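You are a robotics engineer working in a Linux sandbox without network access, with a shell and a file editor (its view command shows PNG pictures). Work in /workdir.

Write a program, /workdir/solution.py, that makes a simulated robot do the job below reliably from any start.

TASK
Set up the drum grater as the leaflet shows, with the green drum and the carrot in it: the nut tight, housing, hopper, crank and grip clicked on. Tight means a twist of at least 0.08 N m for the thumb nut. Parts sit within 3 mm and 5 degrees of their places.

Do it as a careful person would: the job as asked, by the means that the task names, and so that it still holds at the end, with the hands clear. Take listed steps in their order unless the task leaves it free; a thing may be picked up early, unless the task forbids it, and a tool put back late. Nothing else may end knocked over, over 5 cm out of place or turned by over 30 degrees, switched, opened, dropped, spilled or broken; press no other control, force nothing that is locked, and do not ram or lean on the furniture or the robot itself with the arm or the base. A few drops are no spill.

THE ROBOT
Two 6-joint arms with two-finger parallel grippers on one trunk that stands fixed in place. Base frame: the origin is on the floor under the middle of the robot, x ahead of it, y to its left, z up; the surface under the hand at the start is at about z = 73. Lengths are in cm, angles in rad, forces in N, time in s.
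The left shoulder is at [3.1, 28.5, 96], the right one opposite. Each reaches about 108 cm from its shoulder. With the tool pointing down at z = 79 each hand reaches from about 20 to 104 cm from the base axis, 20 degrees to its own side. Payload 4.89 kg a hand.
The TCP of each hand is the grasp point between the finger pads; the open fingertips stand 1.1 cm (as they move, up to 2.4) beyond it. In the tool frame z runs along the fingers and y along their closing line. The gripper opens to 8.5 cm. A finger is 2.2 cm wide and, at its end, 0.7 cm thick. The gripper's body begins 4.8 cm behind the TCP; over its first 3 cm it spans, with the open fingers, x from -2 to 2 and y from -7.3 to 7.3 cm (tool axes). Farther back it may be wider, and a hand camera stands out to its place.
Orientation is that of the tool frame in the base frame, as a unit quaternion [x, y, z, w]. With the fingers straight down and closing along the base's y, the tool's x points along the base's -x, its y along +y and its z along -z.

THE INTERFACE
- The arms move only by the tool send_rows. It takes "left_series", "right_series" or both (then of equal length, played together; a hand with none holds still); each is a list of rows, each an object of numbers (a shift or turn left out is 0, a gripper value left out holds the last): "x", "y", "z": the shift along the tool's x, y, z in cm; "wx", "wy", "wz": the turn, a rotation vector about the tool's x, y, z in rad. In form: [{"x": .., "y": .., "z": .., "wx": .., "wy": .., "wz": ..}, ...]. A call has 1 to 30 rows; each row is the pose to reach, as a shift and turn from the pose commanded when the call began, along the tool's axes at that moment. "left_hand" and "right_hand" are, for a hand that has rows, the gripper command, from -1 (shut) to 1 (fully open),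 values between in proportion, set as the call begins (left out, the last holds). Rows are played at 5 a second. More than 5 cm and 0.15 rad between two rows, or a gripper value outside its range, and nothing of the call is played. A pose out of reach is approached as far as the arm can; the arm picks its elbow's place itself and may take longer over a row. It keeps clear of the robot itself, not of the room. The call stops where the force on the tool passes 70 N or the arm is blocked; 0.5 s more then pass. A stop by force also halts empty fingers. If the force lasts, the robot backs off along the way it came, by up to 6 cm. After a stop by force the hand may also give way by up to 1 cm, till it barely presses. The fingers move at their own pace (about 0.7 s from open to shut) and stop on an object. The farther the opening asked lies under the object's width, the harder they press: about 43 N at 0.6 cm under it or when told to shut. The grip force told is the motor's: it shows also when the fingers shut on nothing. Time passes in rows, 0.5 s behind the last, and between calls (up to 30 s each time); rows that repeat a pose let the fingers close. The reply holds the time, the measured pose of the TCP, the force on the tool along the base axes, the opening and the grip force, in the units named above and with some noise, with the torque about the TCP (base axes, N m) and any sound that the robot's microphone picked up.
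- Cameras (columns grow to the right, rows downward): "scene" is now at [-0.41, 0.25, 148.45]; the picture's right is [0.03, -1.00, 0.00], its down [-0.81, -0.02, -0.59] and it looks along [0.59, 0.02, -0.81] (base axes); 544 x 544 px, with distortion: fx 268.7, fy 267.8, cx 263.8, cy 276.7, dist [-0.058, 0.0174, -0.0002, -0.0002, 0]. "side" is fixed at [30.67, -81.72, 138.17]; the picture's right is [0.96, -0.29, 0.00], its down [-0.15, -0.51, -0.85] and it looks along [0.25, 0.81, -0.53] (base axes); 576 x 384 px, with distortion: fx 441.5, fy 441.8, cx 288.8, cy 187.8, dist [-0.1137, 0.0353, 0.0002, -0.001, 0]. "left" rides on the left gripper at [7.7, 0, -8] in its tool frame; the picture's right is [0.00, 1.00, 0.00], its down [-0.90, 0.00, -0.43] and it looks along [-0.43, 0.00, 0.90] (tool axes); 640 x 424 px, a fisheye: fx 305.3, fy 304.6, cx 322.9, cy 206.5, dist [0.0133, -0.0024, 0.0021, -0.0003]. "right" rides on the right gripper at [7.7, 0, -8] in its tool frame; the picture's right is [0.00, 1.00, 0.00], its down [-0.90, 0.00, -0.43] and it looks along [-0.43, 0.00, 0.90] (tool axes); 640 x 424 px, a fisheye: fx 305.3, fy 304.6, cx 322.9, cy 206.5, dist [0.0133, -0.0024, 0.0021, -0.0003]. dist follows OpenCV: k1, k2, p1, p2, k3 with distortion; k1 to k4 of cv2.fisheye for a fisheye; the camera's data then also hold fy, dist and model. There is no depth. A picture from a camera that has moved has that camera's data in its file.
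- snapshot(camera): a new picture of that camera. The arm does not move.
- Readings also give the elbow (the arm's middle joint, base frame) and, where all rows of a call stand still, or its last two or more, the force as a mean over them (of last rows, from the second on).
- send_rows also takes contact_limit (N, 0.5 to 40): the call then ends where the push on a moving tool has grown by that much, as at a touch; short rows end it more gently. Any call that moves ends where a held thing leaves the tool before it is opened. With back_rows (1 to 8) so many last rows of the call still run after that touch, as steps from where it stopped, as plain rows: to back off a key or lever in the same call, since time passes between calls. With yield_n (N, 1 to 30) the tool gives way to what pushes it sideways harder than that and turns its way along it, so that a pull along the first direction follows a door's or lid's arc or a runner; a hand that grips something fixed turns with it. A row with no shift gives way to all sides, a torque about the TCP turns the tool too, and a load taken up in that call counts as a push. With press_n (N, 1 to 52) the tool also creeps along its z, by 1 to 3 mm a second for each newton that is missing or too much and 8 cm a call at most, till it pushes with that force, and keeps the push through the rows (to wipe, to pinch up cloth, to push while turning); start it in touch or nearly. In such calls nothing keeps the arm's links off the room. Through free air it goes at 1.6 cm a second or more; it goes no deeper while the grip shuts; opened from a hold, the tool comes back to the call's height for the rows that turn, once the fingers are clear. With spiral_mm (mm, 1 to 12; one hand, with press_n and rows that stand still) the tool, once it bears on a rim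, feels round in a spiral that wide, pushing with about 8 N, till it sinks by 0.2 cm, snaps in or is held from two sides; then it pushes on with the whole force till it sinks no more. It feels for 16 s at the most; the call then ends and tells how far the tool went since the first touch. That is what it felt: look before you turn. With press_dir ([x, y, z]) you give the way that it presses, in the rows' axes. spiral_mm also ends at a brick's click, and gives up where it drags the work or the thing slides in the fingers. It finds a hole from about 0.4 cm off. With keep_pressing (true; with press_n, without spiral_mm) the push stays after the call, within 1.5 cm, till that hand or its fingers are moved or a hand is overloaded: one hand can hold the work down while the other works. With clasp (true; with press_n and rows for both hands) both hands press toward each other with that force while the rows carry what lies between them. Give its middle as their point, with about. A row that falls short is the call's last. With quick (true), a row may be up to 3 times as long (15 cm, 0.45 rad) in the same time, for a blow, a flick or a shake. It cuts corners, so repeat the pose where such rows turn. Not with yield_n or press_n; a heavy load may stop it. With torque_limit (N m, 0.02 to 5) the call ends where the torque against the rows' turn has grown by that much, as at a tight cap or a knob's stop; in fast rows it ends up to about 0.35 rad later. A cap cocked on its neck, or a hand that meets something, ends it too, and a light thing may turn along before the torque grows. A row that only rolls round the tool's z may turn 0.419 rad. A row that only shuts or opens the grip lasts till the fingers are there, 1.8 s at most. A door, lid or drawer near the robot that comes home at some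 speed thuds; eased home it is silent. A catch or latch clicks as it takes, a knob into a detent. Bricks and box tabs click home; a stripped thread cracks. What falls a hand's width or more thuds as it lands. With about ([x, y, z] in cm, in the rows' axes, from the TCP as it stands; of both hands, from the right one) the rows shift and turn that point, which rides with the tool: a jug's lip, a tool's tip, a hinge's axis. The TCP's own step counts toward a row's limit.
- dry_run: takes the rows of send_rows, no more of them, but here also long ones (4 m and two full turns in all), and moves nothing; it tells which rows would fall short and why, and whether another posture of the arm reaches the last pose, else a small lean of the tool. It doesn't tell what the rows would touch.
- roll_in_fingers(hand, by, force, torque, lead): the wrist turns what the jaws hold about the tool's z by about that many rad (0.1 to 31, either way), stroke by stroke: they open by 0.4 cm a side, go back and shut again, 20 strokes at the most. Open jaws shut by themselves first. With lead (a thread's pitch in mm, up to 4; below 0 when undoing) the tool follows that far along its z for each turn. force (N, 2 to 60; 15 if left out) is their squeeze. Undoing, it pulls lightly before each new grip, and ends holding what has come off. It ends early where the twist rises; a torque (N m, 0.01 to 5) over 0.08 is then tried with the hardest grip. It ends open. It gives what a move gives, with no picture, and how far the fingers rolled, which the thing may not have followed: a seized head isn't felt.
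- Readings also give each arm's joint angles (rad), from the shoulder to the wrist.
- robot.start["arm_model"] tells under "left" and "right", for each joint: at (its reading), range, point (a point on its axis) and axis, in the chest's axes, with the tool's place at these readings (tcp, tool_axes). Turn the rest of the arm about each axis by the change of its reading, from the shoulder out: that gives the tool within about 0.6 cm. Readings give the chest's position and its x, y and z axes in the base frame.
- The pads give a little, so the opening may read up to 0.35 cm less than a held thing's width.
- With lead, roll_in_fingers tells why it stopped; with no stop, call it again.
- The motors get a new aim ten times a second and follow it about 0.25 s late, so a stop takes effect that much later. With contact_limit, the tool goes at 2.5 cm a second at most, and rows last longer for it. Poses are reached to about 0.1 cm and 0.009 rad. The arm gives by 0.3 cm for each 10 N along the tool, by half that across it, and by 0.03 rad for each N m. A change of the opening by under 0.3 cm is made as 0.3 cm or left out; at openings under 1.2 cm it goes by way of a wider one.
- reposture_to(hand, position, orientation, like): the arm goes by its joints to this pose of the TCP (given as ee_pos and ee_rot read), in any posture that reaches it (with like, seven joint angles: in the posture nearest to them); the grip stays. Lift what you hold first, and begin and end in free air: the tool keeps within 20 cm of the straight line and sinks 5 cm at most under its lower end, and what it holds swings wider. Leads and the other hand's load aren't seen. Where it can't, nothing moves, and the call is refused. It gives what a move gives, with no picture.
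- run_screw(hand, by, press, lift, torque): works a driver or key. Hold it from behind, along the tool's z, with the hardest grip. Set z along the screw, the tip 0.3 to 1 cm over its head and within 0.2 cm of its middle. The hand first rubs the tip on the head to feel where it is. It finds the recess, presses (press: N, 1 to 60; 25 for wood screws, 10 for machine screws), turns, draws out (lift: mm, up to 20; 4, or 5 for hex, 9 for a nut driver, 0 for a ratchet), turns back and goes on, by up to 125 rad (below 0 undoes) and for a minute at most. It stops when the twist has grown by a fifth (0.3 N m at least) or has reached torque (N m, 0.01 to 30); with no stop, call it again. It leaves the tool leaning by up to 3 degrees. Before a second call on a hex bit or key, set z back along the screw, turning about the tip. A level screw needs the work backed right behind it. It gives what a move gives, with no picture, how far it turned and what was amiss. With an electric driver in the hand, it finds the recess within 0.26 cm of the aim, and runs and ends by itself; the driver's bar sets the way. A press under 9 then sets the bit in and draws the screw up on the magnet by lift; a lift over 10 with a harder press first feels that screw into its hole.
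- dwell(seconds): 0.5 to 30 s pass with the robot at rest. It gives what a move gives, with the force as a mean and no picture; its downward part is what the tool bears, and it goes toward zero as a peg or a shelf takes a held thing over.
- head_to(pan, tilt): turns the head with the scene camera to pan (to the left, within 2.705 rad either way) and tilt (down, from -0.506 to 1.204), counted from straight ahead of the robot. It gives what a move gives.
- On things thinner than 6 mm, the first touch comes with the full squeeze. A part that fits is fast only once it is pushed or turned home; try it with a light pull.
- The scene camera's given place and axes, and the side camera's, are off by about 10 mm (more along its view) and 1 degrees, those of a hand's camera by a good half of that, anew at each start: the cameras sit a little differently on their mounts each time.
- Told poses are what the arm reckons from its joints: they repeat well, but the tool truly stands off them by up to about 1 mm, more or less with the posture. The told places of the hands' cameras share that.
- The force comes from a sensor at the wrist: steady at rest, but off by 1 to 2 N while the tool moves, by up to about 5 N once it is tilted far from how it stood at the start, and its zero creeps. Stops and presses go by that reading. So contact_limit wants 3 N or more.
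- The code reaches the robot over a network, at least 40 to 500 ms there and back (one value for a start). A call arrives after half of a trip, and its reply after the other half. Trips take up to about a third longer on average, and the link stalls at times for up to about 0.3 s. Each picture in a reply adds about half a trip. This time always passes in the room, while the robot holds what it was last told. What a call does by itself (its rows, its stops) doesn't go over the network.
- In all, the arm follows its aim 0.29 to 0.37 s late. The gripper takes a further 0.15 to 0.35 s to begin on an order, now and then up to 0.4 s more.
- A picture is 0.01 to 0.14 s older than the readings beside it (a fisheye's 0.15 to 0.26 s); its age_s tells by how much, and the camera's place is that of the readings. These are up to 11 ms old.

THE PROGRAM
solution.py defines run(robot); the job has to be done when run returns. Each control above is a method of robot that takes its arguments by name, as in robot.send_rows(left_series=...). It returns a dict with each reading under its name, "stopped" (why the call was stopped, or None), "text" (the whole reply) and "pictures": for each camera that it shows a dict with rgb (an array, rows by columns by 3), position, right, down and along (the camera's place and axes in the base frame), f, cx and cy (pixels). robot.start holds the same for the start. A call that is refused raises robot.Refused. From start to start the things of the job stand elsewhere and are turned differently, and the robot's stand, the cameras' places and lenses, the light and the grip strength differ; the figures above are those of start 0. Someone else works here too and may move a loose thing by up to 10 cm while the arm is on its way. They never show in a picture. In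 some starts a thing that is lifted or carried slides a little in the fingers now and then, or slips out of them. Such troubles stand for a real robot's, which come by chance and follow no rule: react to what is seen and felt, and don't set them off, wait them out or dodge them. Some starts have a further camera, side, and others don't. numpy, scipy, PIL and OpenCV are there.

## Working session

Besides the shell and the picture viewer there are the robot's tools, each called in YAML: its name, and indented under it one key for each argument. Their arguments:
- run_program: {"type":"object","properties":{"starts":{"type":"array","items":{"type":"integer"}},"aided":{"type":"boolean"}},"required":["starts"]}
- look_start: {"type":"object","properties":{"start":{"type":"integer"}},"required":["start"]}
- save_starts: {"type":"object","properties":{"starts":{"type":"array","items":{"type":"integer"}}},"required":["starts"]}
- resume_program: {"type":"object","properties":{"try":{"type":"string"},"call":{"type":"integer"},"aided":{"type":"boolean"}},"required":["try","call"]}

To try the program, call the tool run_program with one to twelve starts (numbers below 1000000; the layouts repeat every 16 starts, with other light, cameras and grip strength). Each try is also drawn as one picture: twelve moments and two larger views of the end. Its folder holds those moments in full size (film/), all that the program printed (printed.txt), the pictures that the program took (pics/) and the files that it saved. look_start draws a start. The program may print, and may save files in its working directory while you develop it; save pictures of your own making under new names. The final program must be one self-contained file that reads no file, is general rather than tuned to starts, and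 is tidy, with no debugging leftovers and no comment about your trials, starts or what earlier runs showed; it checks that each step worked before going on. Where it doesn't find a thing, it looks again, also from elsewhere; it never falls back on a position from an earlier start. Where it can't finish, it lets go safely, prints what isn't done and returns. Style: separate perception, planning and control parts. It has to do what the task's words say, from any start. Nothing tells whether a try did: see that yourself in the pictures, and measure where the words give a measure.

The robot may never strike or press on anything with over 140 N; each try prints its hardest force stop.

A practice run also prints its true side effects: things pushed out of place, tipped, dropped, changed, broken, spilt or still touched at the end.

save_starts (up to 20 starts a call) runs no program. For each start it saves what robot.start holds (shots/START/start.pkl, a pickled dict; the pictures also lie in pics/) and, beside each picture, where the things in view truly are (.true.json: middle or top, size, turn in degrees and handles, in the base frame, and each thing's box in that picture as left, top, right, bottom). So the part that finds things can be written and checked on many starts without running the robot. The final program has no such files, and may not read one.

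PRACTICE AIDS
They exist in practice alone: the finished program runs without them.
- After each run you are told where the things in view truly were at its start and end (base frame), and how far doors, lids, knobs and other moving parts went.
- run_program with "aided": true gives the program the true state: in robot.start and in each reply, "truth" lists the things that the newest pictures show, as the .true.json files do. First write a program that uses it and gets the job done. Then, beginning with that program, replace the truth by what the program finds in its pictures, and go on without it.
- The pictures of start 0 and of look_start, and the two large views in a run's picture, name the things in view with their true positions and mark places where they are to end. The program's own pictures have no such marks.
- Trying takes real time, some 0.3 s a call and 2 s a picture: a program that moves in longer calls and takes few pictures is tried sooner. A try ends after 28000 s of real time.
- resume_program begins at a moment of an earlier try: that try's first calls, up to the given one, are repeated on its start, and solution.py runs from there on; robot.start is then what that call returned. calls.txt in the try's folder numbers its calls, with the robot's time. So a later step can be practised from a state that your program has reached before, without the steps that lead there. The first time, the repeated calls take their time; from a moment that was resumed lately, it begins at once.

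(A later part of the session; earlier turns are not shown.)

```bash
cd /workdir; cat src/00_head.py src/12_parts.py; cat /tmp/p.py; grep -n "pot\b\|'pot'\|leaflet" src/*.py
```

```text
"""Sets up the drum grater as its leaflet shows.

Parts of the program:
  shapes      the forms of the parts and of the gripper
  perception  finds the parts in the cameras' pictures by their edges and colours
  planning    arm kinematics, clearances, grasps and paths
  control     moves, grasps and force-guided insertions
  job         the leaflet's steps, each checked before the next

Lengths are in cm, angles in rad, forces in N. A pose is a 4x4 matrix.
"""
import copy
import functools
import itertools
import re

import cv2
import numpy as np
from scipy.sparse.csgraph import dijkstra
from scipy.spatial import cKDTree
from scipy.spatial.transform import Rotation

X, Y, Z = np.eye(3)
DEG = np.pi / 180


def unit(v):
    v = np.asarray(v, float)
    return v / max(np.linalg.norm(v), 1e-12)


def pose(rotation=None, position=(0, 0, 0)):
    T = np.eye(4)
    if rotation is not None:
        T[:3, :3] = rotation
    T[:3, 3] = position
    return T


def shift(x, y=None, z=None):
    return pose(None, x if y is None else (x, y, z))


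def turn(vector, about=(0, 0, 0)):
    """The turn by a rotation vector about a point."""
    R = cv2.Rodrigues(np.asarray(vector, float))[0]
    return pose(R, np.asarray(about, float) - R @ about)


def inverse(T):
    return pose(T[:3, :3].T, -T[:3, :3].T @ T[:3, 3])


def carry(T, points):
    return points @ T[:3, :3].T + T[:3, 3]


def rotation_vector(T):
    return Rotation.from_matrix(T[:3, :3]).as_rotvec()


def axes(z, x):
    """The rotation with this z axis whose x axis lies nearest to x."""
    z = unit(z)
    x = unit(x - z * np.dot(x, z))
    return np.column_stack([x, np.cross(z, x), z])


def angle_between(a, b):
    return float(np.arccos(np.clip(np.dot(unit(a), unit(b)), -1, 1)))


def swing(a, b):
    """The rotation vector of the least turn that takes direction a to direction b."""
    return unit(np.cross(a, b)) * angle_between(a, b)


def apart(A, B):
    """The distance and the angle between two poses."""
    cosine = (np.sum(A[:3, :3] * B[:3, :3]) - 1) / 2
    return float(np.linalg.norm(A[:3, 3] - B[:3, 3])), float(np.arccos(np.clip(cosine, -1, 1)))


RED, GREEN, YELLOW, ORANGE, BLACK, WOOD, PALE, CUT, ANY = range(9)


def block(a, b, bottom, top, colour, at=None):
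    return Solid([(0, 0, bottom), (a, b, bottom), (a, b, top), (0, 0, top)], colour, at)


def sleeve(inner, outer, bottom, top, colour, at=None):
    return Solid([(*inner, bottom), (*outer, bottom), (*outer, top), (*inner, top), (*inner, bottom)], colour, at)


def drum_shape(colour):
    return Shape([
        sleeve((2.41,), (2.88,), 0, 1.2, colour),
        Solid([(0, 8.1), (2.5, 8.1), (2.5, 1.2), (2.59, 1.2), (2.59, 8.18), (0, 8.18)], ANY),
        Solid([(0, 8.18), (2.56, 8.18), (2.53, 8.7), (2.38, 8.8), (0.73, 8.8), (0.73, 10.6), (0, 10.6)], colour),
        block(0.5, 0.5, 10.6, 11.66, colour),
        Solid([(0, 11.66), (0.37, 11.66), (0.37, 12.68), (0.25, 12.8), (0, 12.8)], ANY, sides=16)], 0.25, 4)


def stand_shape():
    arc = np.linspace(0, np.pi / 2, 4)
    plate = ([(0, 0, 0.23)] + [(8.48 + 0.47 * np.sin(a), 4.99 + 0.47 * np.sin(a), 0.7 - 0.47 * np.cos(a)) for a in arc]
             + [(8.48 + 0.47 * np.cos(a), 4.99 + 0.47 * np.cos(a), 1.15 + 0.47 * np.sin(a)) for a in arc] + [(0, 0, 1.62)])
    return Shape([
        Solid(plate, RED, shift(-4.48, 0, 0)),
        sleeve((3.3,), (3.65,), 1.62, 1.95, RED, shift(-7.48, 0, 0)),
        block(1.39, 1.29, 1.62, 6.97, RED),
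        Solid([(0, 0, 6.97), (1.2, 0.79, 6.97), (1.2, 0.79, 8.58), (1.02, 0.61, 8.9), (0, 0, 8.9)], ANY)], 0.4)


ROUND = 24   # a turned part looks the same after any turn; this many of them are tried
SHAPES = {
    'stand': stand_shape(),
    'bowl': Shape([Solid([(0, 0), (3.09, 0), (3.67, 1.9), (4.5, 4.0), (4.22, 4.0), (2.79, 0.42), (0, 0.42)],
                         PALE, sides=48)], 0.4, ROUND),
    'housing': Shape([
        Solid([(2.7, -4.0), (3.02, -4.0), (3.02, 4.47), (1.24, 4.47), (1.24, 3.65), (2.7, 3.65), (2.7, -4.0)],
              RED, pose(axes(X, Y))),
        sleeve((1.7, 1.7), (1.98, 1.98), 2.15, 8.24, RED),
        sleeve((1.4, 0.98), (1.83, 1.4), -5.22, -2.7, RED, shift(0.48, 0, 0))], 0.3),
    'drum': drum_shape(GREEN),
    'spare drum': drum_shape(YELLOW),
    'bush': Shape([Solid([(0.79, 0), (1.15, 0), (1.15, 0.82), (1.59, 0.82), (1.59, 1.59), (0.79, 1.59), (0.79, 0)],
                         PALE)], 0.2, ROUND),
    'crank': Shape([
        sleeve((0.55, 0.55), (0.98, 0.98), 0, 1.19, PALE),
        block(3.1, 0.49, 0, 0.7, PALE, shift(4.08, 0, 0)),
        Solid([(0, 0.7), (0.37, 0.7), (0.37, 2.58), (0.25, 2.78), (0, 2.78)], PALE, shift(6.4, 0, 0), 16)], 0.2),
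    'nut': Shape([Solid([(0, 1.2), (0.4, 1.2), (0.4, 0), (1.36, 0), (1.42, 0.22), (1.42, 0.93), (1.3, 1.56),
                         (0, 1.75)], RED)], 0.2, ROUND),
    'grip': Shape([Solid([(0, 2.2), (0.45, 2.2), (0.54, 0), (0.83, 0), (1.03, 0.3), (1.02, 1.8), (1.1, 2.88),
                          (0.69, 3.52), (0, 3.52)], BLACK)], 0.2, ROUND),
    'hopper': Shape([Solid([(2.14, 2.14, 0), (2.34, 2.34, 0), (2.34, 2.34, 1.3), (2.9, 2.9, 3.57), (2.64, 2.64, 3.57),
                            (1.74, 1.74, 1.2), (2.14, 2.14, 1.2), (2.14, 2.14, 0)], PALE)], 0.3, 4),
    'carrot': Shape([Solid([(0, 0), (1.37, 0), (1.42, 0.28), (1.42, 3.3), (1.37, 3.58), (0, 3.58)],
                           [CUT, ORANGE, ORANGE, ORANGE, CUT])], 0.25, ROUND),
    'pusher': Shape([
        block(1.59, 1.59, 0, 6.1, WOOD),
        Solid([(0, 6.1), (0.8, 6.1), (0.8, 6.4), (1.25, 6.8), (1.31, 7.2), (1.32, 7.7), (1.18, 8.1), (0.76, 8.36),
               (0, 8.43)], WOOD, sides=24)], 0.3, 4),
    'drum rack': Shape([block(3.0, 0.45, 0, 2.5, WOOD, shift(0, y, 0)) for y in (2.7, 6.8)]),
    'crank rack': Shape([block(4.2, 0.4, 0, 0.8, WOOD, shift(3.1, 0, 0))]),
    'pot': Shape([Solid([(0, 0), (12.3, 0), (12.3, 14), (15.6, 14), (15.6, 18), (12.3, 20), (3, 24.5), (0, 24.5)], ANY)], 1.5),
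    'leaflet': Shape([block(21, 14.85, -0.1, 0.1, ANY, shift(0, 0, 0.6) @ turn(X * 60 * DEG) @ shift(0, 14.85, 0))], 1.0),
}

HOUSING_ON_STAND = shift(-0.48, 0, 12.2)
SHAPES['stand with housing'] = Shape(SHAPES['stand'].solids + [s.moved(HOUSING_ON_STAND) for s in SHAPES['housing'].solids], 0.35)

# The directions in a part that can point upward while it lies at rest, the usual ones first.
RESTS = {
    'stand': [Z],
    'bowl': [Z, -Z],
    'housing': [unit([0, 1, -0.123]), unit([0, -1, -0.123]), X, -X, Z, -Z],
    'drum': [X, unit([1, 1, 0]), Z], 'spare drum': [X, Z],
    'bush': [Z, -Z, X],
    'crank': [Z, unit([-0.08, 1, 0]), unit([-0.08, -1, 0]), unit([0.27, 0, -1])],
    'nut': [Z, -Z, X],
    'grip': [unit([1, 0, 0.03]), Z, -Z],
    'hopper': [Z, -Z, unit([1, 0, 0.155])],
    'carrot': [Z, X, -Z],
    'pusher': [Z, X],
}
RESTING_ON = {'drum': 1.1, 'spare drum': 1.1, 'crank': 0.8}   # how far their racks hold them off the board

BOARD_MIDDLE, BOARD_HALF, BOARD_THICK = np.array([-5.0, -4.5]), np.array([43.0, 18.0]), 1.2   # in the stand's frame
PLATE_MIDDLE, PLATE_HALF, PLATE_TOP = np.array([-4.48, 0]), np.array([8.95, 5.46]), 1.62
WIDEST = 8.5


def fingertip(gap):
    """How far the fingertips stand beyond the TCP at this opening."""
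    return float(np.sqrt(5.715 ** 2 - (gap / 2 - 0.49) ** 2) - 3.27)


@functools.lru_cache(maxsize=None)
def gripper_boxes(gap):
    """The gripper at an opening, as boxes (pose, half sizes) in the tool frame; the pads come first."""
    half, tip = gap / 2, fingertip(gap)

    def box(x, y, z):
        return shift(np.mean([x, y, z], axis=1)), np.ptp([x, y, z], axis=1) / 2

    def link(width, thick, a, b):
        a, b = np.array([0, *a]), np.array([0, *b])
        return pose(axes(b - a, X), (a + b) / 2), np.array([width, thick, np.linalg.norm(b - a) / 2 + 0.6 * thick])

    knee = (5.4 + 0.31 * half, -5.8 - 0.56 * half)
    finger = [box((-1.1, 1.1), (half, half + 0.75), (tip - 3.8, tip)),
              box((-0.95, 0.95), (half + 0.7, half + 1.35), (tip - 3.8, tip - 0.5)),
              link(1.95, 0.65, (1.27, -7.5), (half + 0.8, tip - 4.3)),
              link(1.4, 0.85, knee, (half + 2.3, tip - 4.5))]
    mirror = turn(Z * np.pi)
    return [b for T, size in finger for b in ((T, size), (mirror @ T, size))] + [
        box((-1.5, 1.5), (-2.3, 2.3), (-7.5, -4.7)),
        box((-1.9, 1.9), (-7.3, 7.3), (-9.7, -7.2)),
        box((-3.4, 3.4), (-3.4, 3.4), (-14, -9.7)),
        box((-5.7, -3), (-1.7, 1.7), (-11.6, -7.9)),
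        box((3.5, 7), (-1, 1), (-12.4, -10)),
        box((6.3, 9.9), (-1.9, 1.9), (-11.4, -8))]


@functools.lru_cache(maxsize=None)
def gripper_shape(gap):
    return Shape([block(a, b, -c, c, ANY, T) for T, (a, b, c) in gripper_boxes(gap)], 3.0)


BOX_CORNERS = np.array(list(itertools.product((-1, 1), repeat=3)), float)
exec(open('/workdir/dev/sv.py').read())
def loc(w,views,shape):
    guesses=[w.board@shift(x,y,-BOARD_THICK) for x in (40,45,50,55) for y in (22,27,32)]
    ring=carry(guesses[6],shape.corners)
    views=sorted(views,key=lambda v:-v.shows(v.project(ring)).sum())
    fits=[refine(shape,T,views[:5],(12,9,6,4,3,2,1.5,1),stiffness((9,9,0.1),(0.005,0.005,1))) for T in guesses]
    return sorted(((quality(shape,T,views[:5]),T) for T in fits),key=lambda r:-r[0]),views[:5]
runs=[r.split('/')[-1] for r in sorted(glob.glob('/workdir/runs/02[0-6]_*'))]
data=[loadrun(r,'bowl') for r in runs[::2]]
data=[(w,list(V.values())[:16]) for w,V in data]
for o in ([(0,0),(11.7,0),(11.7,18.6),(0,18.6)],[(0,0),(11.4,0),(11.4,18.6),(0,18.6)],[(0,0),(11.1,0),(11.6,.6),(11.6,18.6),(0,18.6)],[(0,0),(11.2,0),(11.8,.8),(11.8,18.6),(0,18.6)],[(0,0),(11.6,0),(11.6,18.2),(12.15,18.6),(0,18.6)]):
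    body=Shape([Solid(o,ANY,sides=64)],0.8,ROUND)
    res=[loc(w,v,body)[0][0] for w,v in data]
    P=np.array([carry(inverse(w.board),T[:3,3])[:2] for (w,v),(q,T) in zip(data,res)])
    print(o,np.round([q for q,T in res],2),P.mean(0),P.std(0))
w,v=data[2]; R,vs=loc(w,v,body)
sheet([overlay(x,[(body,w.board@shift(48,29,-1.2))]) for x in vs],'/tmp/s.png')
src/00_head.py:1:"""Sets up the drum grater as its leaflet shows.
src/00_head.py:8:  job         the leaflet's steps, each checked before the next
src/12_parts.py:66:    'pot': Shape([Solid([(0, 0), (12.3, 0), (12.3, 14), (15.6, 14), (15.6, 18), (12.3, 20), (3, 24.5), (0, 24.5)], ANY)], 1.5),
src/12_parts.py:67:    'leaflet': Shape([block(21, 14.85, -0.1, 0.1, ANY, shift(0, 0, 0.6) @ turn(X * 60 * DEG) @ shift(0, 14.85, 0))], 1.0),
src/20_view.py:36:        covered = (np.hypot(columns - self.middle[0], rows - self.middle[1]) > 1.06 * self.focal[0]).astype(np.uint8)
src/24_fit.py:163:    """The likeliest poses of a part on square tiles around the spots; levels gives the ground at a spot."""
src/24_fit.py:171:    for spot in spots:
src/24_fit.py:172:        heights = levels(spot)
src/24_fit.py:173:        near = best_views(views, np.array([*spot, heights[0] + np.median(rise)]), 3)
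src/24_fit.py:174:        if not near or not worth_searching(near[0], colour, np.array([*spot, heights[0] + 1]), tile + shape.radius):
src/24_fit.py:177:            middles = np.column_stack([np.tile(spot, (len(rise), 1)), height + rise])
src/40_kin.py:57:            pan = np.arctan2(second[:, 1], second[:, 0]) - np.arcsin(self.aside / np.hypot(second[:, 0], second[:, 1]))
src/42_world.py:53:    def levels(self, spot, reach):
src/42_world.py:54:        """The heights on which a thing within reach of a spot may lie."""
src/42_world.py:55:        point = np.array([*spot, self.level])
src/42_world.py:70:        return self.things([*names, 'pot', *self.racks()]) + carried
src/46_transfer.py:30:        return -self.sense * local[2, 3], np.hypot(*local[:2, 3]), angle_between(local[:3, 2], Z)
src/46_transfer.py:40:SEATS = {   # in the leaflet's order
src/46_transfer.py:191:    merit = room - 0.05 * np.hypot(spots[:, 0] - 55, spots[:, 1])
src/46_transfer.py:193:    for spot, (rank, up) in itertools.product(spots, enumerate(ups)):
src/46_transfer.py:198:            T = pose(R, spot + Z * rise - R @ shape.centre)
src/46_transfer.py:234:    spot = carry(world.board, np.array([-4.0, -14.0, 24.0]))
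src/46_transfer.py:235:    return [pose(axes(slanted(FACING[hand], slant * DEG), X), spot) @ turn(Z * roll * DEG)
src/50_find.py:33:    if 'leaflet' in world.poses:
src/50_find.py:34:        x, y, z = carry(inverse(world.poses['leaflet']), centre)
src/50_find.py:37:    for other_shape, where in world.things([name, 'pot', 'leaflet'] + world.racks()):
src/50_find.py:59:    def levels(spot):
src/50_find.py:60:        return world.levels(spot, tile / 2 + 0.7 * shape.radius)
src/50_find.py:80:    for T in candidates('stand', views, spots, 12, lambda spot: [level], count=8):
src/50_find.py:91:                         lambda spot: [world.level])
src/50_find.py:98:def locate_leaflet(world, views):
src/50_find.py:99:    shape = SHAPES['leaflet']
src/70_survey.py:73:        world.poses['pot'] = world.stand @ shift(48, 29, -BOARD_THICK)
src/70_survey.py:74:        world.poses['leaflet'] = world.stand @ shift(-25, 16, -BOARD_THICK)
src/70_survey.py:92:        """Finds the leaflet and all loose parts."""
src/70_survey.py:94:        fit, T = locate_leaflet(world, self.views)
src/70_survey.py:96:            world.poses['leaflet'] = T
src/70_survey.py:318:        return fit > 0.3 and np.hypot(short, aside) < SEATS[name].play and tilt < 0.3 * SEATS[name].play
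src/80_work.py:519:        """One attempt at one of the leaflet's steps."""
src/90_job.py:9:    """Works through the leaflet."""
src/90_job.py:24:        """Does one of the leaflet's steps, and sees that it leaves the housing clicked on."""
```

```bash
cd /workdir; cat src/42_world.py src/90_job.py
```

```text
TABLE_HEIGHT = 73.0
PARKED = {hand: pose(axes(-Z, -X), (42, 44 * side, 106)) for hand, side in zip(HANDS, (1, -1))}


class World:
    """What is known about where things are."""

    def __init__(self, start):
        self.arms = {hand: Arm(start, hand) for hand in HANDS}
        self.joints, self.tools, self.gaps = {}, {}, {}
        self.held = {hand: None for hand in HANDS}   # (name, the part's pose in the tool frame)
        self.steadying = False                       # whether the left hand holds the drum still in the housing
        self.poses = {}
        self.fitted = ['stand']
        self.balked = []                             # (hand, tool pose) that a hand has failed to reach or to grip at
        self.level = TABLE_HEIGHT + BOARD_THICK
        self.board = None                            # the stand's first pose, which tells where the board lies

    @property
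    def stand(self):
        return self.poses['stand']

    def busy(self, hand):
        return bool(self.held[hand]) or hand == 'left' and self.steadying

    def holder(self, name):
        return next((hand for hand, held in self.held.items() if held and held[0] == name), None)

    def posed(self, hold):
        """A copy of the world in which a hand has a hold."""
        world = copy.copy(self)
        world.joints = {**self.joints, hold.hand: self.arms[hold.hand].solve(hold.tool)[0]}
        world.gaps = {**self.gaps, hold.hand: hold.grasp.width}
        return world

    def off_board(self, points):
        """How far points lie outside the board's outline; below zero on the board."""
        return (np.abs(carry(inverse(self.board), points)[..., :2] - BOARD_MIDDLE) - BOARD_HALF).max(axis=-1)

    def off_plate(self, points):
        """The same for the stand's plate."""
        return (np.abs(carry(inverse(self.stand), points)[..., :2] - PLATE_MIDDLE) - PLATE_HALF).max(axis=-1)

    def ground(self, points):
        """The height of the board, the table or the robot's trunk under points."""
        if self.board is None:
            return np.full(points.shape[:-1], self.level + 10)
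        height = self.level - BOARD_THICK * (self.off_board(points) > 0.25)
        return np.where(points[..., 0] < 20, 81.0, height)

    def levels(self, spot, reach):
        """The heights on which a thing within reach of a spot may lie."""
        point = np.array([*spot, self.level])
        outside = self.off_board(point)
        return [self.level + rise for rise, near in ((0, outside < reach), (-BOARD_THICK, outside > -reach),
                                                     (PLATE_TOP, self.off_plate(point) < reach / 2)) if near]

    def things(self, without=()):
        """(shape, pose) of everything that is not in a hand."""
        return [(SHAPES[name.split(':')[0]], T) for name, T in self.poses.items() if name not in without]

    def racks(self):
        return [name for name in self.poses if ':' in name]

    def blockers(self, *names):
        """(shape, pose) of the things whose form is known well enough to tell what they hide of some parts."""
        carried = [(SHAPES[held[0]], self.tools[hand] @ held[1]) for hand, held in self.held.items() if held and held[0] not in names]
        return self.things([*names, 'pot', *self.racks()]) + carried

    def where(self, name):
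        """The pose of a part, whether it lies somewhere or is in a hand."""
        hand = self.holder(name)
        return self.tools[hand] @ self.held[hand][1] if hand else self.poses[name]

    def move(self, name, T):
        """Notes a new pose of a part; what is fitted to it goes along."""
        change = T @ inverse(self.poses[name])
        self.poses[name] = T
        for part in self.fitted[1:]:
            if SEATS[part].base == name:
                self.move(part, change @ self.poses[part])


def arm_balls(arm, q):
    """The tool's poses, and balls (centres, radii) that cover the arm up to the gripper, for rows of joint angles."""
    T, points = arm.forward(q)
    base, elbow, end, first, second = points.transpose(1, 0, 2)
    across, link = (first - end) / arm.aside, (second - first) / arm.wrist
    z = T[:, :3, 2]
    chains = [(base + 13.8 * across, elbow + 13.8 * across, 7, 6.2), (elbow, end, 9, 5.0),
              (end - 2 * across, first, 5, 4.2), (first - 2 * link, second, 5, 4.1),
              (second - 3.3 * z, second + 11.5 * z, 7, 4.05)]
    centres = np.stack([a + share * (b - a) for a, b, n, _ in chains for share in np.linspace(0, 1, n)], axis=1)
    return T, centres, np.concatenate([np.full(n, r) for _, _, n, r in chains])


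def box_distance(points, boxes):
    """How far points in the tool frame are from the nearest of some boxes; below zero inside one."""
    nearest = np.full(len(points), np.inf)
    for T, size in boxes:
        out = np.abs((points - T[:3, 3]) @ T[:3, :3]) - size
        nearest = np.minimum(nearest, np.linalg.norm(np.maximum(out, 0), axis=1) + np.minimum(out.max(axis=1), 0))
    return nearest


@functools.lru_cache(maxsize=None)
def gripper_corners(gap):
    return np.concatenate([carry(T, BOX_CORNERS * size) for T, size in gripper_boxes(gap)])


@functools.lru_cache(maxsize=None)
def gripper_skin(gap):
    lattice = np.array(list(itertools.product(np.linspace(-1, 1, 3), np.linspace(-1, 1, 3), np.linspace(-1, 1, 5))))
    return np.concatenate([carry(T, lattice * size) for T, size in gripper_boxes(gap)])


class Space:
    """The room that one arm has, with the other arm as it stands or, if that is empty and may make way, parked."""

    FAR = 4.0

    def __init__(self, world, hand, without=(), making_way=False):
        self.world, self.hand, self.arm = world, hand, world.arms[hand]
        second = other(hand)
        held, joints = world.held[second], world.joints[second]
        if making_way and not world.busy(second):
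            joints = world.arms[second].solve(PARKED[second])
        (T,), (self.balls,), self.radii = arm_balls(world.arms[second], joints)
        clouds = [carry(where, shape.skin) for shape, where in world.things(without)]
        clouds.append(carry(T, gripper_skin(round(world.gaps[second], 1))))
        if held and held[0] not in without:
            clouds.append(carry(T @ held[1], SHAPES[held[0]].skin))
        self.points = np.concatenate(clouds)
        self.tree = cKDTree(self.points)

    def clearance(self, q, gap, load=None):
        """The least distance to anything, for rows of joint angles; the arm's links count 1 cm less.

        A load is (name, pose in the tool frame)."""
        q = np.atleast_2d(q)
        room = np.full(len(q), -1.0)
        valid = np.nonzero(~np.isnan(q).any(axis=1))[0]
        if len(valid):
            room[valid] = self._clearance(q[valid], round(gap, 1), load)
        return room

    def _clearance(self, q, gap, load):
        T, centres, radii = arm_balls(self.arm, q)
        boxes, corners = gripper_boxes(gap), gripper_corners(gap)
        if load:
            skin = SHAPES[load[0]].skin
            carried = carry(load[1], skin[::1 + len(skin) // 150])
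            corners = np.concatenate([corners, carried])
        corners = corners @ T[:, :3, :3].transpose(0, 2, 1) + T[:, None, :3, 3]
        links = np.minimum(self.tree.query(centres, distance_upper_bound=12)[0], centres[..., 2] - self.world.ground(centres))
        room = np.minimum((corners[..., 2] - self.world.ground(corners)).min(axis=1), (links - radii).min(axis=1) - 1)
        rim = corners[:, ::3]
        room = np.minimum(room, self._between(centres, radii, self.balls, self.radii) - 2)
        room = np.minimum(room, self._between(rim, 0, self.balls, self.radii) - 1.5)
        room = np.minimum(room, self._between(rim, 0, centres[:, :19], radii[:19]) - 1)
        room = np.minimum(room, self._between(centres[:, 26:], radii[26:], centres[:, :14], radii[:14]) - 1)
        if load:
            room = np.minimum(room, self.tree.query(corners[:, -len(carried):], distance_upper_bound=self.FAR)[0].min(axis=1))
        for i in np.nonzero(room > 0)[0]:
            near = self.points[self.tree.query_ball_point(carry(T[i], -5.0 * Z), 15)]
            near = (near - T[i, :3, 3]) @ T[i, :3, :3]
            near = near[(np.abs(near[:, 1]) < 10) & (near[:, 2] < 5) & (np.abs(near[:, 0]) < np.where(near[:, 2] < -5.4, 12.5, 4.5))]
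            room[i] = min(room[i], box_distance(near, boxes).min(initial=2.5))
        return np.minimum(room, 2.5)

    def fingers_blocked(self, tools, gap):
        """A quick test that finds most of the tool poses in which a finger lies in something."""
        cores = np.array(list(itertools.product((-0.72, 0.72), (gap / 2 + 0.38, -gap / 2 - 0.38),
                                                fingertip(gap) - np.array([0.38, 1.4, 3.0]))))
        cores = cores @ tools[:, :3, :3].transpose(0, 2, 1) + tools[:, None, :3, 3]
        room = np.minimum(self.tree.query(cores, distance_upper_bound=1)[0], cores[..., 2] - self.world.ground(cores))
        return room.min(axis=1) < 0.42

    @staticmethod
    def _between(centres, radii, others, other_radii):
        gaps = np.linalg.norm(centres[:, :, None] - others[..., None, :, :], axis=3) - other_radii
        return (gaps.min(axis=2) - radii).min(axis=1)

    def along(self, ways, gap, load=None):
        """The least clearance along each of several ways (arrays of tool poses), and the joint angles at their starts."""
        ways = np.asarray(ways)
        q = self.arm.solve(ways).reshape(len(ways), -1, 6)
        steady = np.abs(np.diff(q, axis=1)).max(axis=(1, 2), initial=0) < 0.9
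        room = np.where(steady & ~np.isnan(q).any(axis=(1, 2)), np.inf, -1.0)
        for i in range(q.shape[1]):
            room[room > 0] = np.minimum(room[room > 0], self.clearance(q[room > 0, i], gap, load))
        return room, q[:, 0]


def strain(q):
    """How awkward postures are: a stretched elbow, a wrist near its singular line or its ends."""
    q = np.atleast_2d(q)
    return (3 * np.maximum(0, 0.7 - q[:, 2]) + 2 * np.maximum(0, 0.35 - np.abs(np.sin(q[:, 4])))
            + 0.6 * np.maximum(0, np.abs(q[:, 5]) - 2.2) + 0.3 * np.maximum(0, np.abs(q[:, 3] - 1.8) - 1.4))


def tightness(room):
    """The cost of moving with so little clearance."""
    return np.interp(room, (0.05, 0.2, 0.6), (2.0, 0.6, 0))


def joint_line(arm, a, b, fineness=1.0):
    """Joint angles from a (left out) to b, spaced as the arm's rows may be."""
    count = max(1, int(np.ceil(np.abs(b - a).max() / 0.16 * fineness)))
    while True:
        q = a + np.linspace(0, 1, count + 1)[:, None] * (b - a)
        T = arm.forward(q)[0]
        steps = np.array([apart(A, B) for A, B in zip(T, T[1:])]).max(axis=0) / [4.4, 0.135] * fineness
        if steps.max() <= 1:
            return q[1:]
        count = max(count + 1, int(count * steps.max()))


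def plan_path(space, start, goal, gap, load, margin):
    """Postures that lead from start to goal (straight lines in joint space between them), or None."""
    arm = space.arm
    ends = space.clearance([start, goal], gap, load)
    end_points = arm.forward([start, goal])[0][:, :3, 3]

    def free(a, b):
        q = joint_line(arm, a, b, 2.5)
        away = np.linalg.norm(arm.forward(q)[0][:, None, :3, 3] - end_points, axis=2)
        needed = np.minimum(margin, (ends - 0.1 + 0.2 * away).min(axis=1))
        return all((space.clearance(q[k::3], gap, load) >= needed[k::3]).all() for k in range(min(3, len(q))))

    def ways_out(q):
        T = arm.forward(q)[0][0]
        out = [arm.solve(shift(0, 0, up) @ T @ shift(0, 0, -back))[0]
               for up, back in ((6, 0), (0, 6), (12, 0), (8, 7), (20, 0))]
        return [q] + [o for o in out if not np.isnan(o).any() and free(q, o)]

    if free(start, goal):
        return [goal]
    firsts, lasts = ways_out(start), ways_out(goal)
    pairs = sorted(itertools.product(firsts, lasts), key=lambda p: np.linalg.norm(np.diff([start, *p, goal], axis=0), axis=1).sum())
    for a, b in pairs[1:]:
        if free(a, b):
            return [a, b, goal]
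    chain = grow_trees(arm, [[start, q] for q in firsts], [[goal, q] for q in lasts], free)
    path = []
    while chain and len(chain) > 1:
        chain = chain[next((k for k in range(len(chain) - 1, 1, -1) if free(chain[0], chain[k])), 1):]
        path.append(chain[0])
    return path or None


def grow_trees(arm, forward, backward, free):
    """Grows chains of postures from both ends by random free steps until two meet; gives the joined chain, or None."""
    random, trees = np.random.default_rng(0), (forward, backward)
    weights = np.array([1, 1, 0.8, 0.4, 0.4, 0.25])
    start, goal = forward[0][0], backward[0][0]

    def nearest(tree, q):
        return min(tree, key=lambda chain: np.linalg.norm(weights * (chain[-1] - q)))

    for n, spread in enumerate(np.linspace(0.1, 0.5, 900)):
        aim = start + random.uniform() * (goal - start) + random.normal(0, spread, 6) / np.sqrt(weights)
        aim[1] -= 0.5 * spread
        chain = nearest(trees[n % 2], aim)
        q = chain[-1] + (aim - chain[-1]) * min(1, 0.35 / np.linalg.norm(weights * (aim - chain[-1])))
        if q[4] > 0.25 and np.allclose(arm.solve(arm.forward(q)[0])[0], q, atol=1e-3) and free(chain[-1], q):
            trees[n % 2].append(chain + [q])
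            meeting = nearest(trees[1 - n % 2], q)
            if free(q, meeting[-1]):
                return (chain + [q] + meeting[::-1])[::-1 if n % 2 else 1]
    return None


def roomiest_way(space, tool, gap, load):
    """The pose a few cm from a cramped one that the tool best moves straight to."""
    ways = np.array([[shift(d * direction) @ tool for d in (1, 2, 3, 4)] for direction in sphere(50) if direction[2] > -0.1])
    room = space.clearance(space.arm.solve(ways), gap, load).reshape(len(ways), -1)
    return ways[room.sum(axis=1).argmax(), -1]


def lifting_way(world, name):
    """The direction in which a loose part is taken off its place: straight up, unless something hangs over it."""
    skin = carry(world.poses[name], SHAPES[name].skin)
    tree = cKDTree(np.concatenate([carry(T, shape.skin) for shape, T in world.things([name])]))

    def cost(way):
        room = tree.query(skin[::1 + len(skin) // 400] + np.arange(1, 4.5, 0.5)[:, None, None] * way, distance_upper_bound=1)[0].min()
        return tightness(room - 0.1) + 0.5 * (1 - way[2])

    return min([Z] + [-slanted(heading * DEG, slant * DEG) for slant in (30, 55, 75) for heading in range(0, 360, 45)], key=cost)


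def camera_at(point, direction, distance, roll=0.0):
    """The tool pose whose camera looks at a point along a direction, with the tool as upright as it can be."""
    along = unit(direction)
    heading = along - Z * along[2]
    camera = pose(axes(along, np.cross(unit(heading) + Z, along)), point - along * distance)
    return camera @ turn(Z * roll) @ inverse(MOUNT)


def slanted(heading, slant):
    """The downward direction that leans by a slant toward a heading."""
    return np.array([np.cos(heading) * np.sin(slant), np.sin(heading) * np.sin(slant), -np.cos(slant)])


# ---------------------------------------------------------------- job

ATTEMPTS = 14


class Job:
    """Works through the leaflet."""

    def __init__(self, robot, world=None):
        self.world = world or World(robot.start)
        self.body = Body(robot, self.world)
        self.scout = Scout(self.body)
        self.handler = Handler(self.body, self.scout)
        self.fitter = Fitter(self.body, self.scout, self.handler)

    def prepare(self):
        self.scout.find_stand()
        self.scout.survey()
        self.scout.take_stock()

    def step(self, name):
        """Does one of the leaflet's steps, and sees that it leaves the housing clicked on."""
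        setbacks = []
        while len(setbacks) < ATTEMPTS:
            try:
                if setbacks:
                    self.recover(name, afresh=setbacks.count(setbacks[-1]) % 2 == 0)
                if name not in self.world.fitted:
                    self.secure_housing()
                    self.fitter.fit(name)
                return self.secure_housing()
            except Setback as setback:
                setbacks.append(str(setback))
                print(f'{name}: {setback}')
        raise Setback(f'the {name} could not be fitted')

    def secure_housing(self):
        if self.body.popped and 'housing' in self.world.fitted and not any(self.world.held.values()):
            self.fitter.refit_housing()

    def recover(self, name, afresh):
        """Sorts out what became of a part after a setback. To begin afresh, it is set down and the stand is looked at."""
        handler, hand = self.handler, self.world.holder(name)
        handler.release_drum()
        if hand and (not handler.look_over(hand) or afresh) and self.world.held[hand]:
            handler.put_aside(hand)
        if afresh:
            self.scout.check_stand()

    def finish(self):
        """Lets go of everything safely and takes the hands clear."""
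        handler = self.handler
        for action in [functools.partial(self.empty, hand) for hand in HANDS] + [handler.release_drum] + [
                functools.partial(self.body.park, hand) for hand in HANDS]:
            try:
                action()
            except Setback as setback:
                print(f'while clearing away: {setback}')

    def empty(self, hand):
        if self.world.held[hand] and not self.handler.has_lost(hand):
            try:
                self.handler.put_aside(hand)
            except Setback:
                self.handler.lower(hand)
        self.world.held[hand] = None


def run(robot):
    job = Job(robot)
    try:
        job.prepare()
        for name in SEATS:
            job.step(name)
    except Setback as setback:
        print(f'Stopped: {setback}.')
    job.finish()
    missing = [name for name in SEATS if name not in job.world.fitted]
    print('Not done: ' + ', '.join(missing) + '.' if missing else 'The grater is set up.')
```

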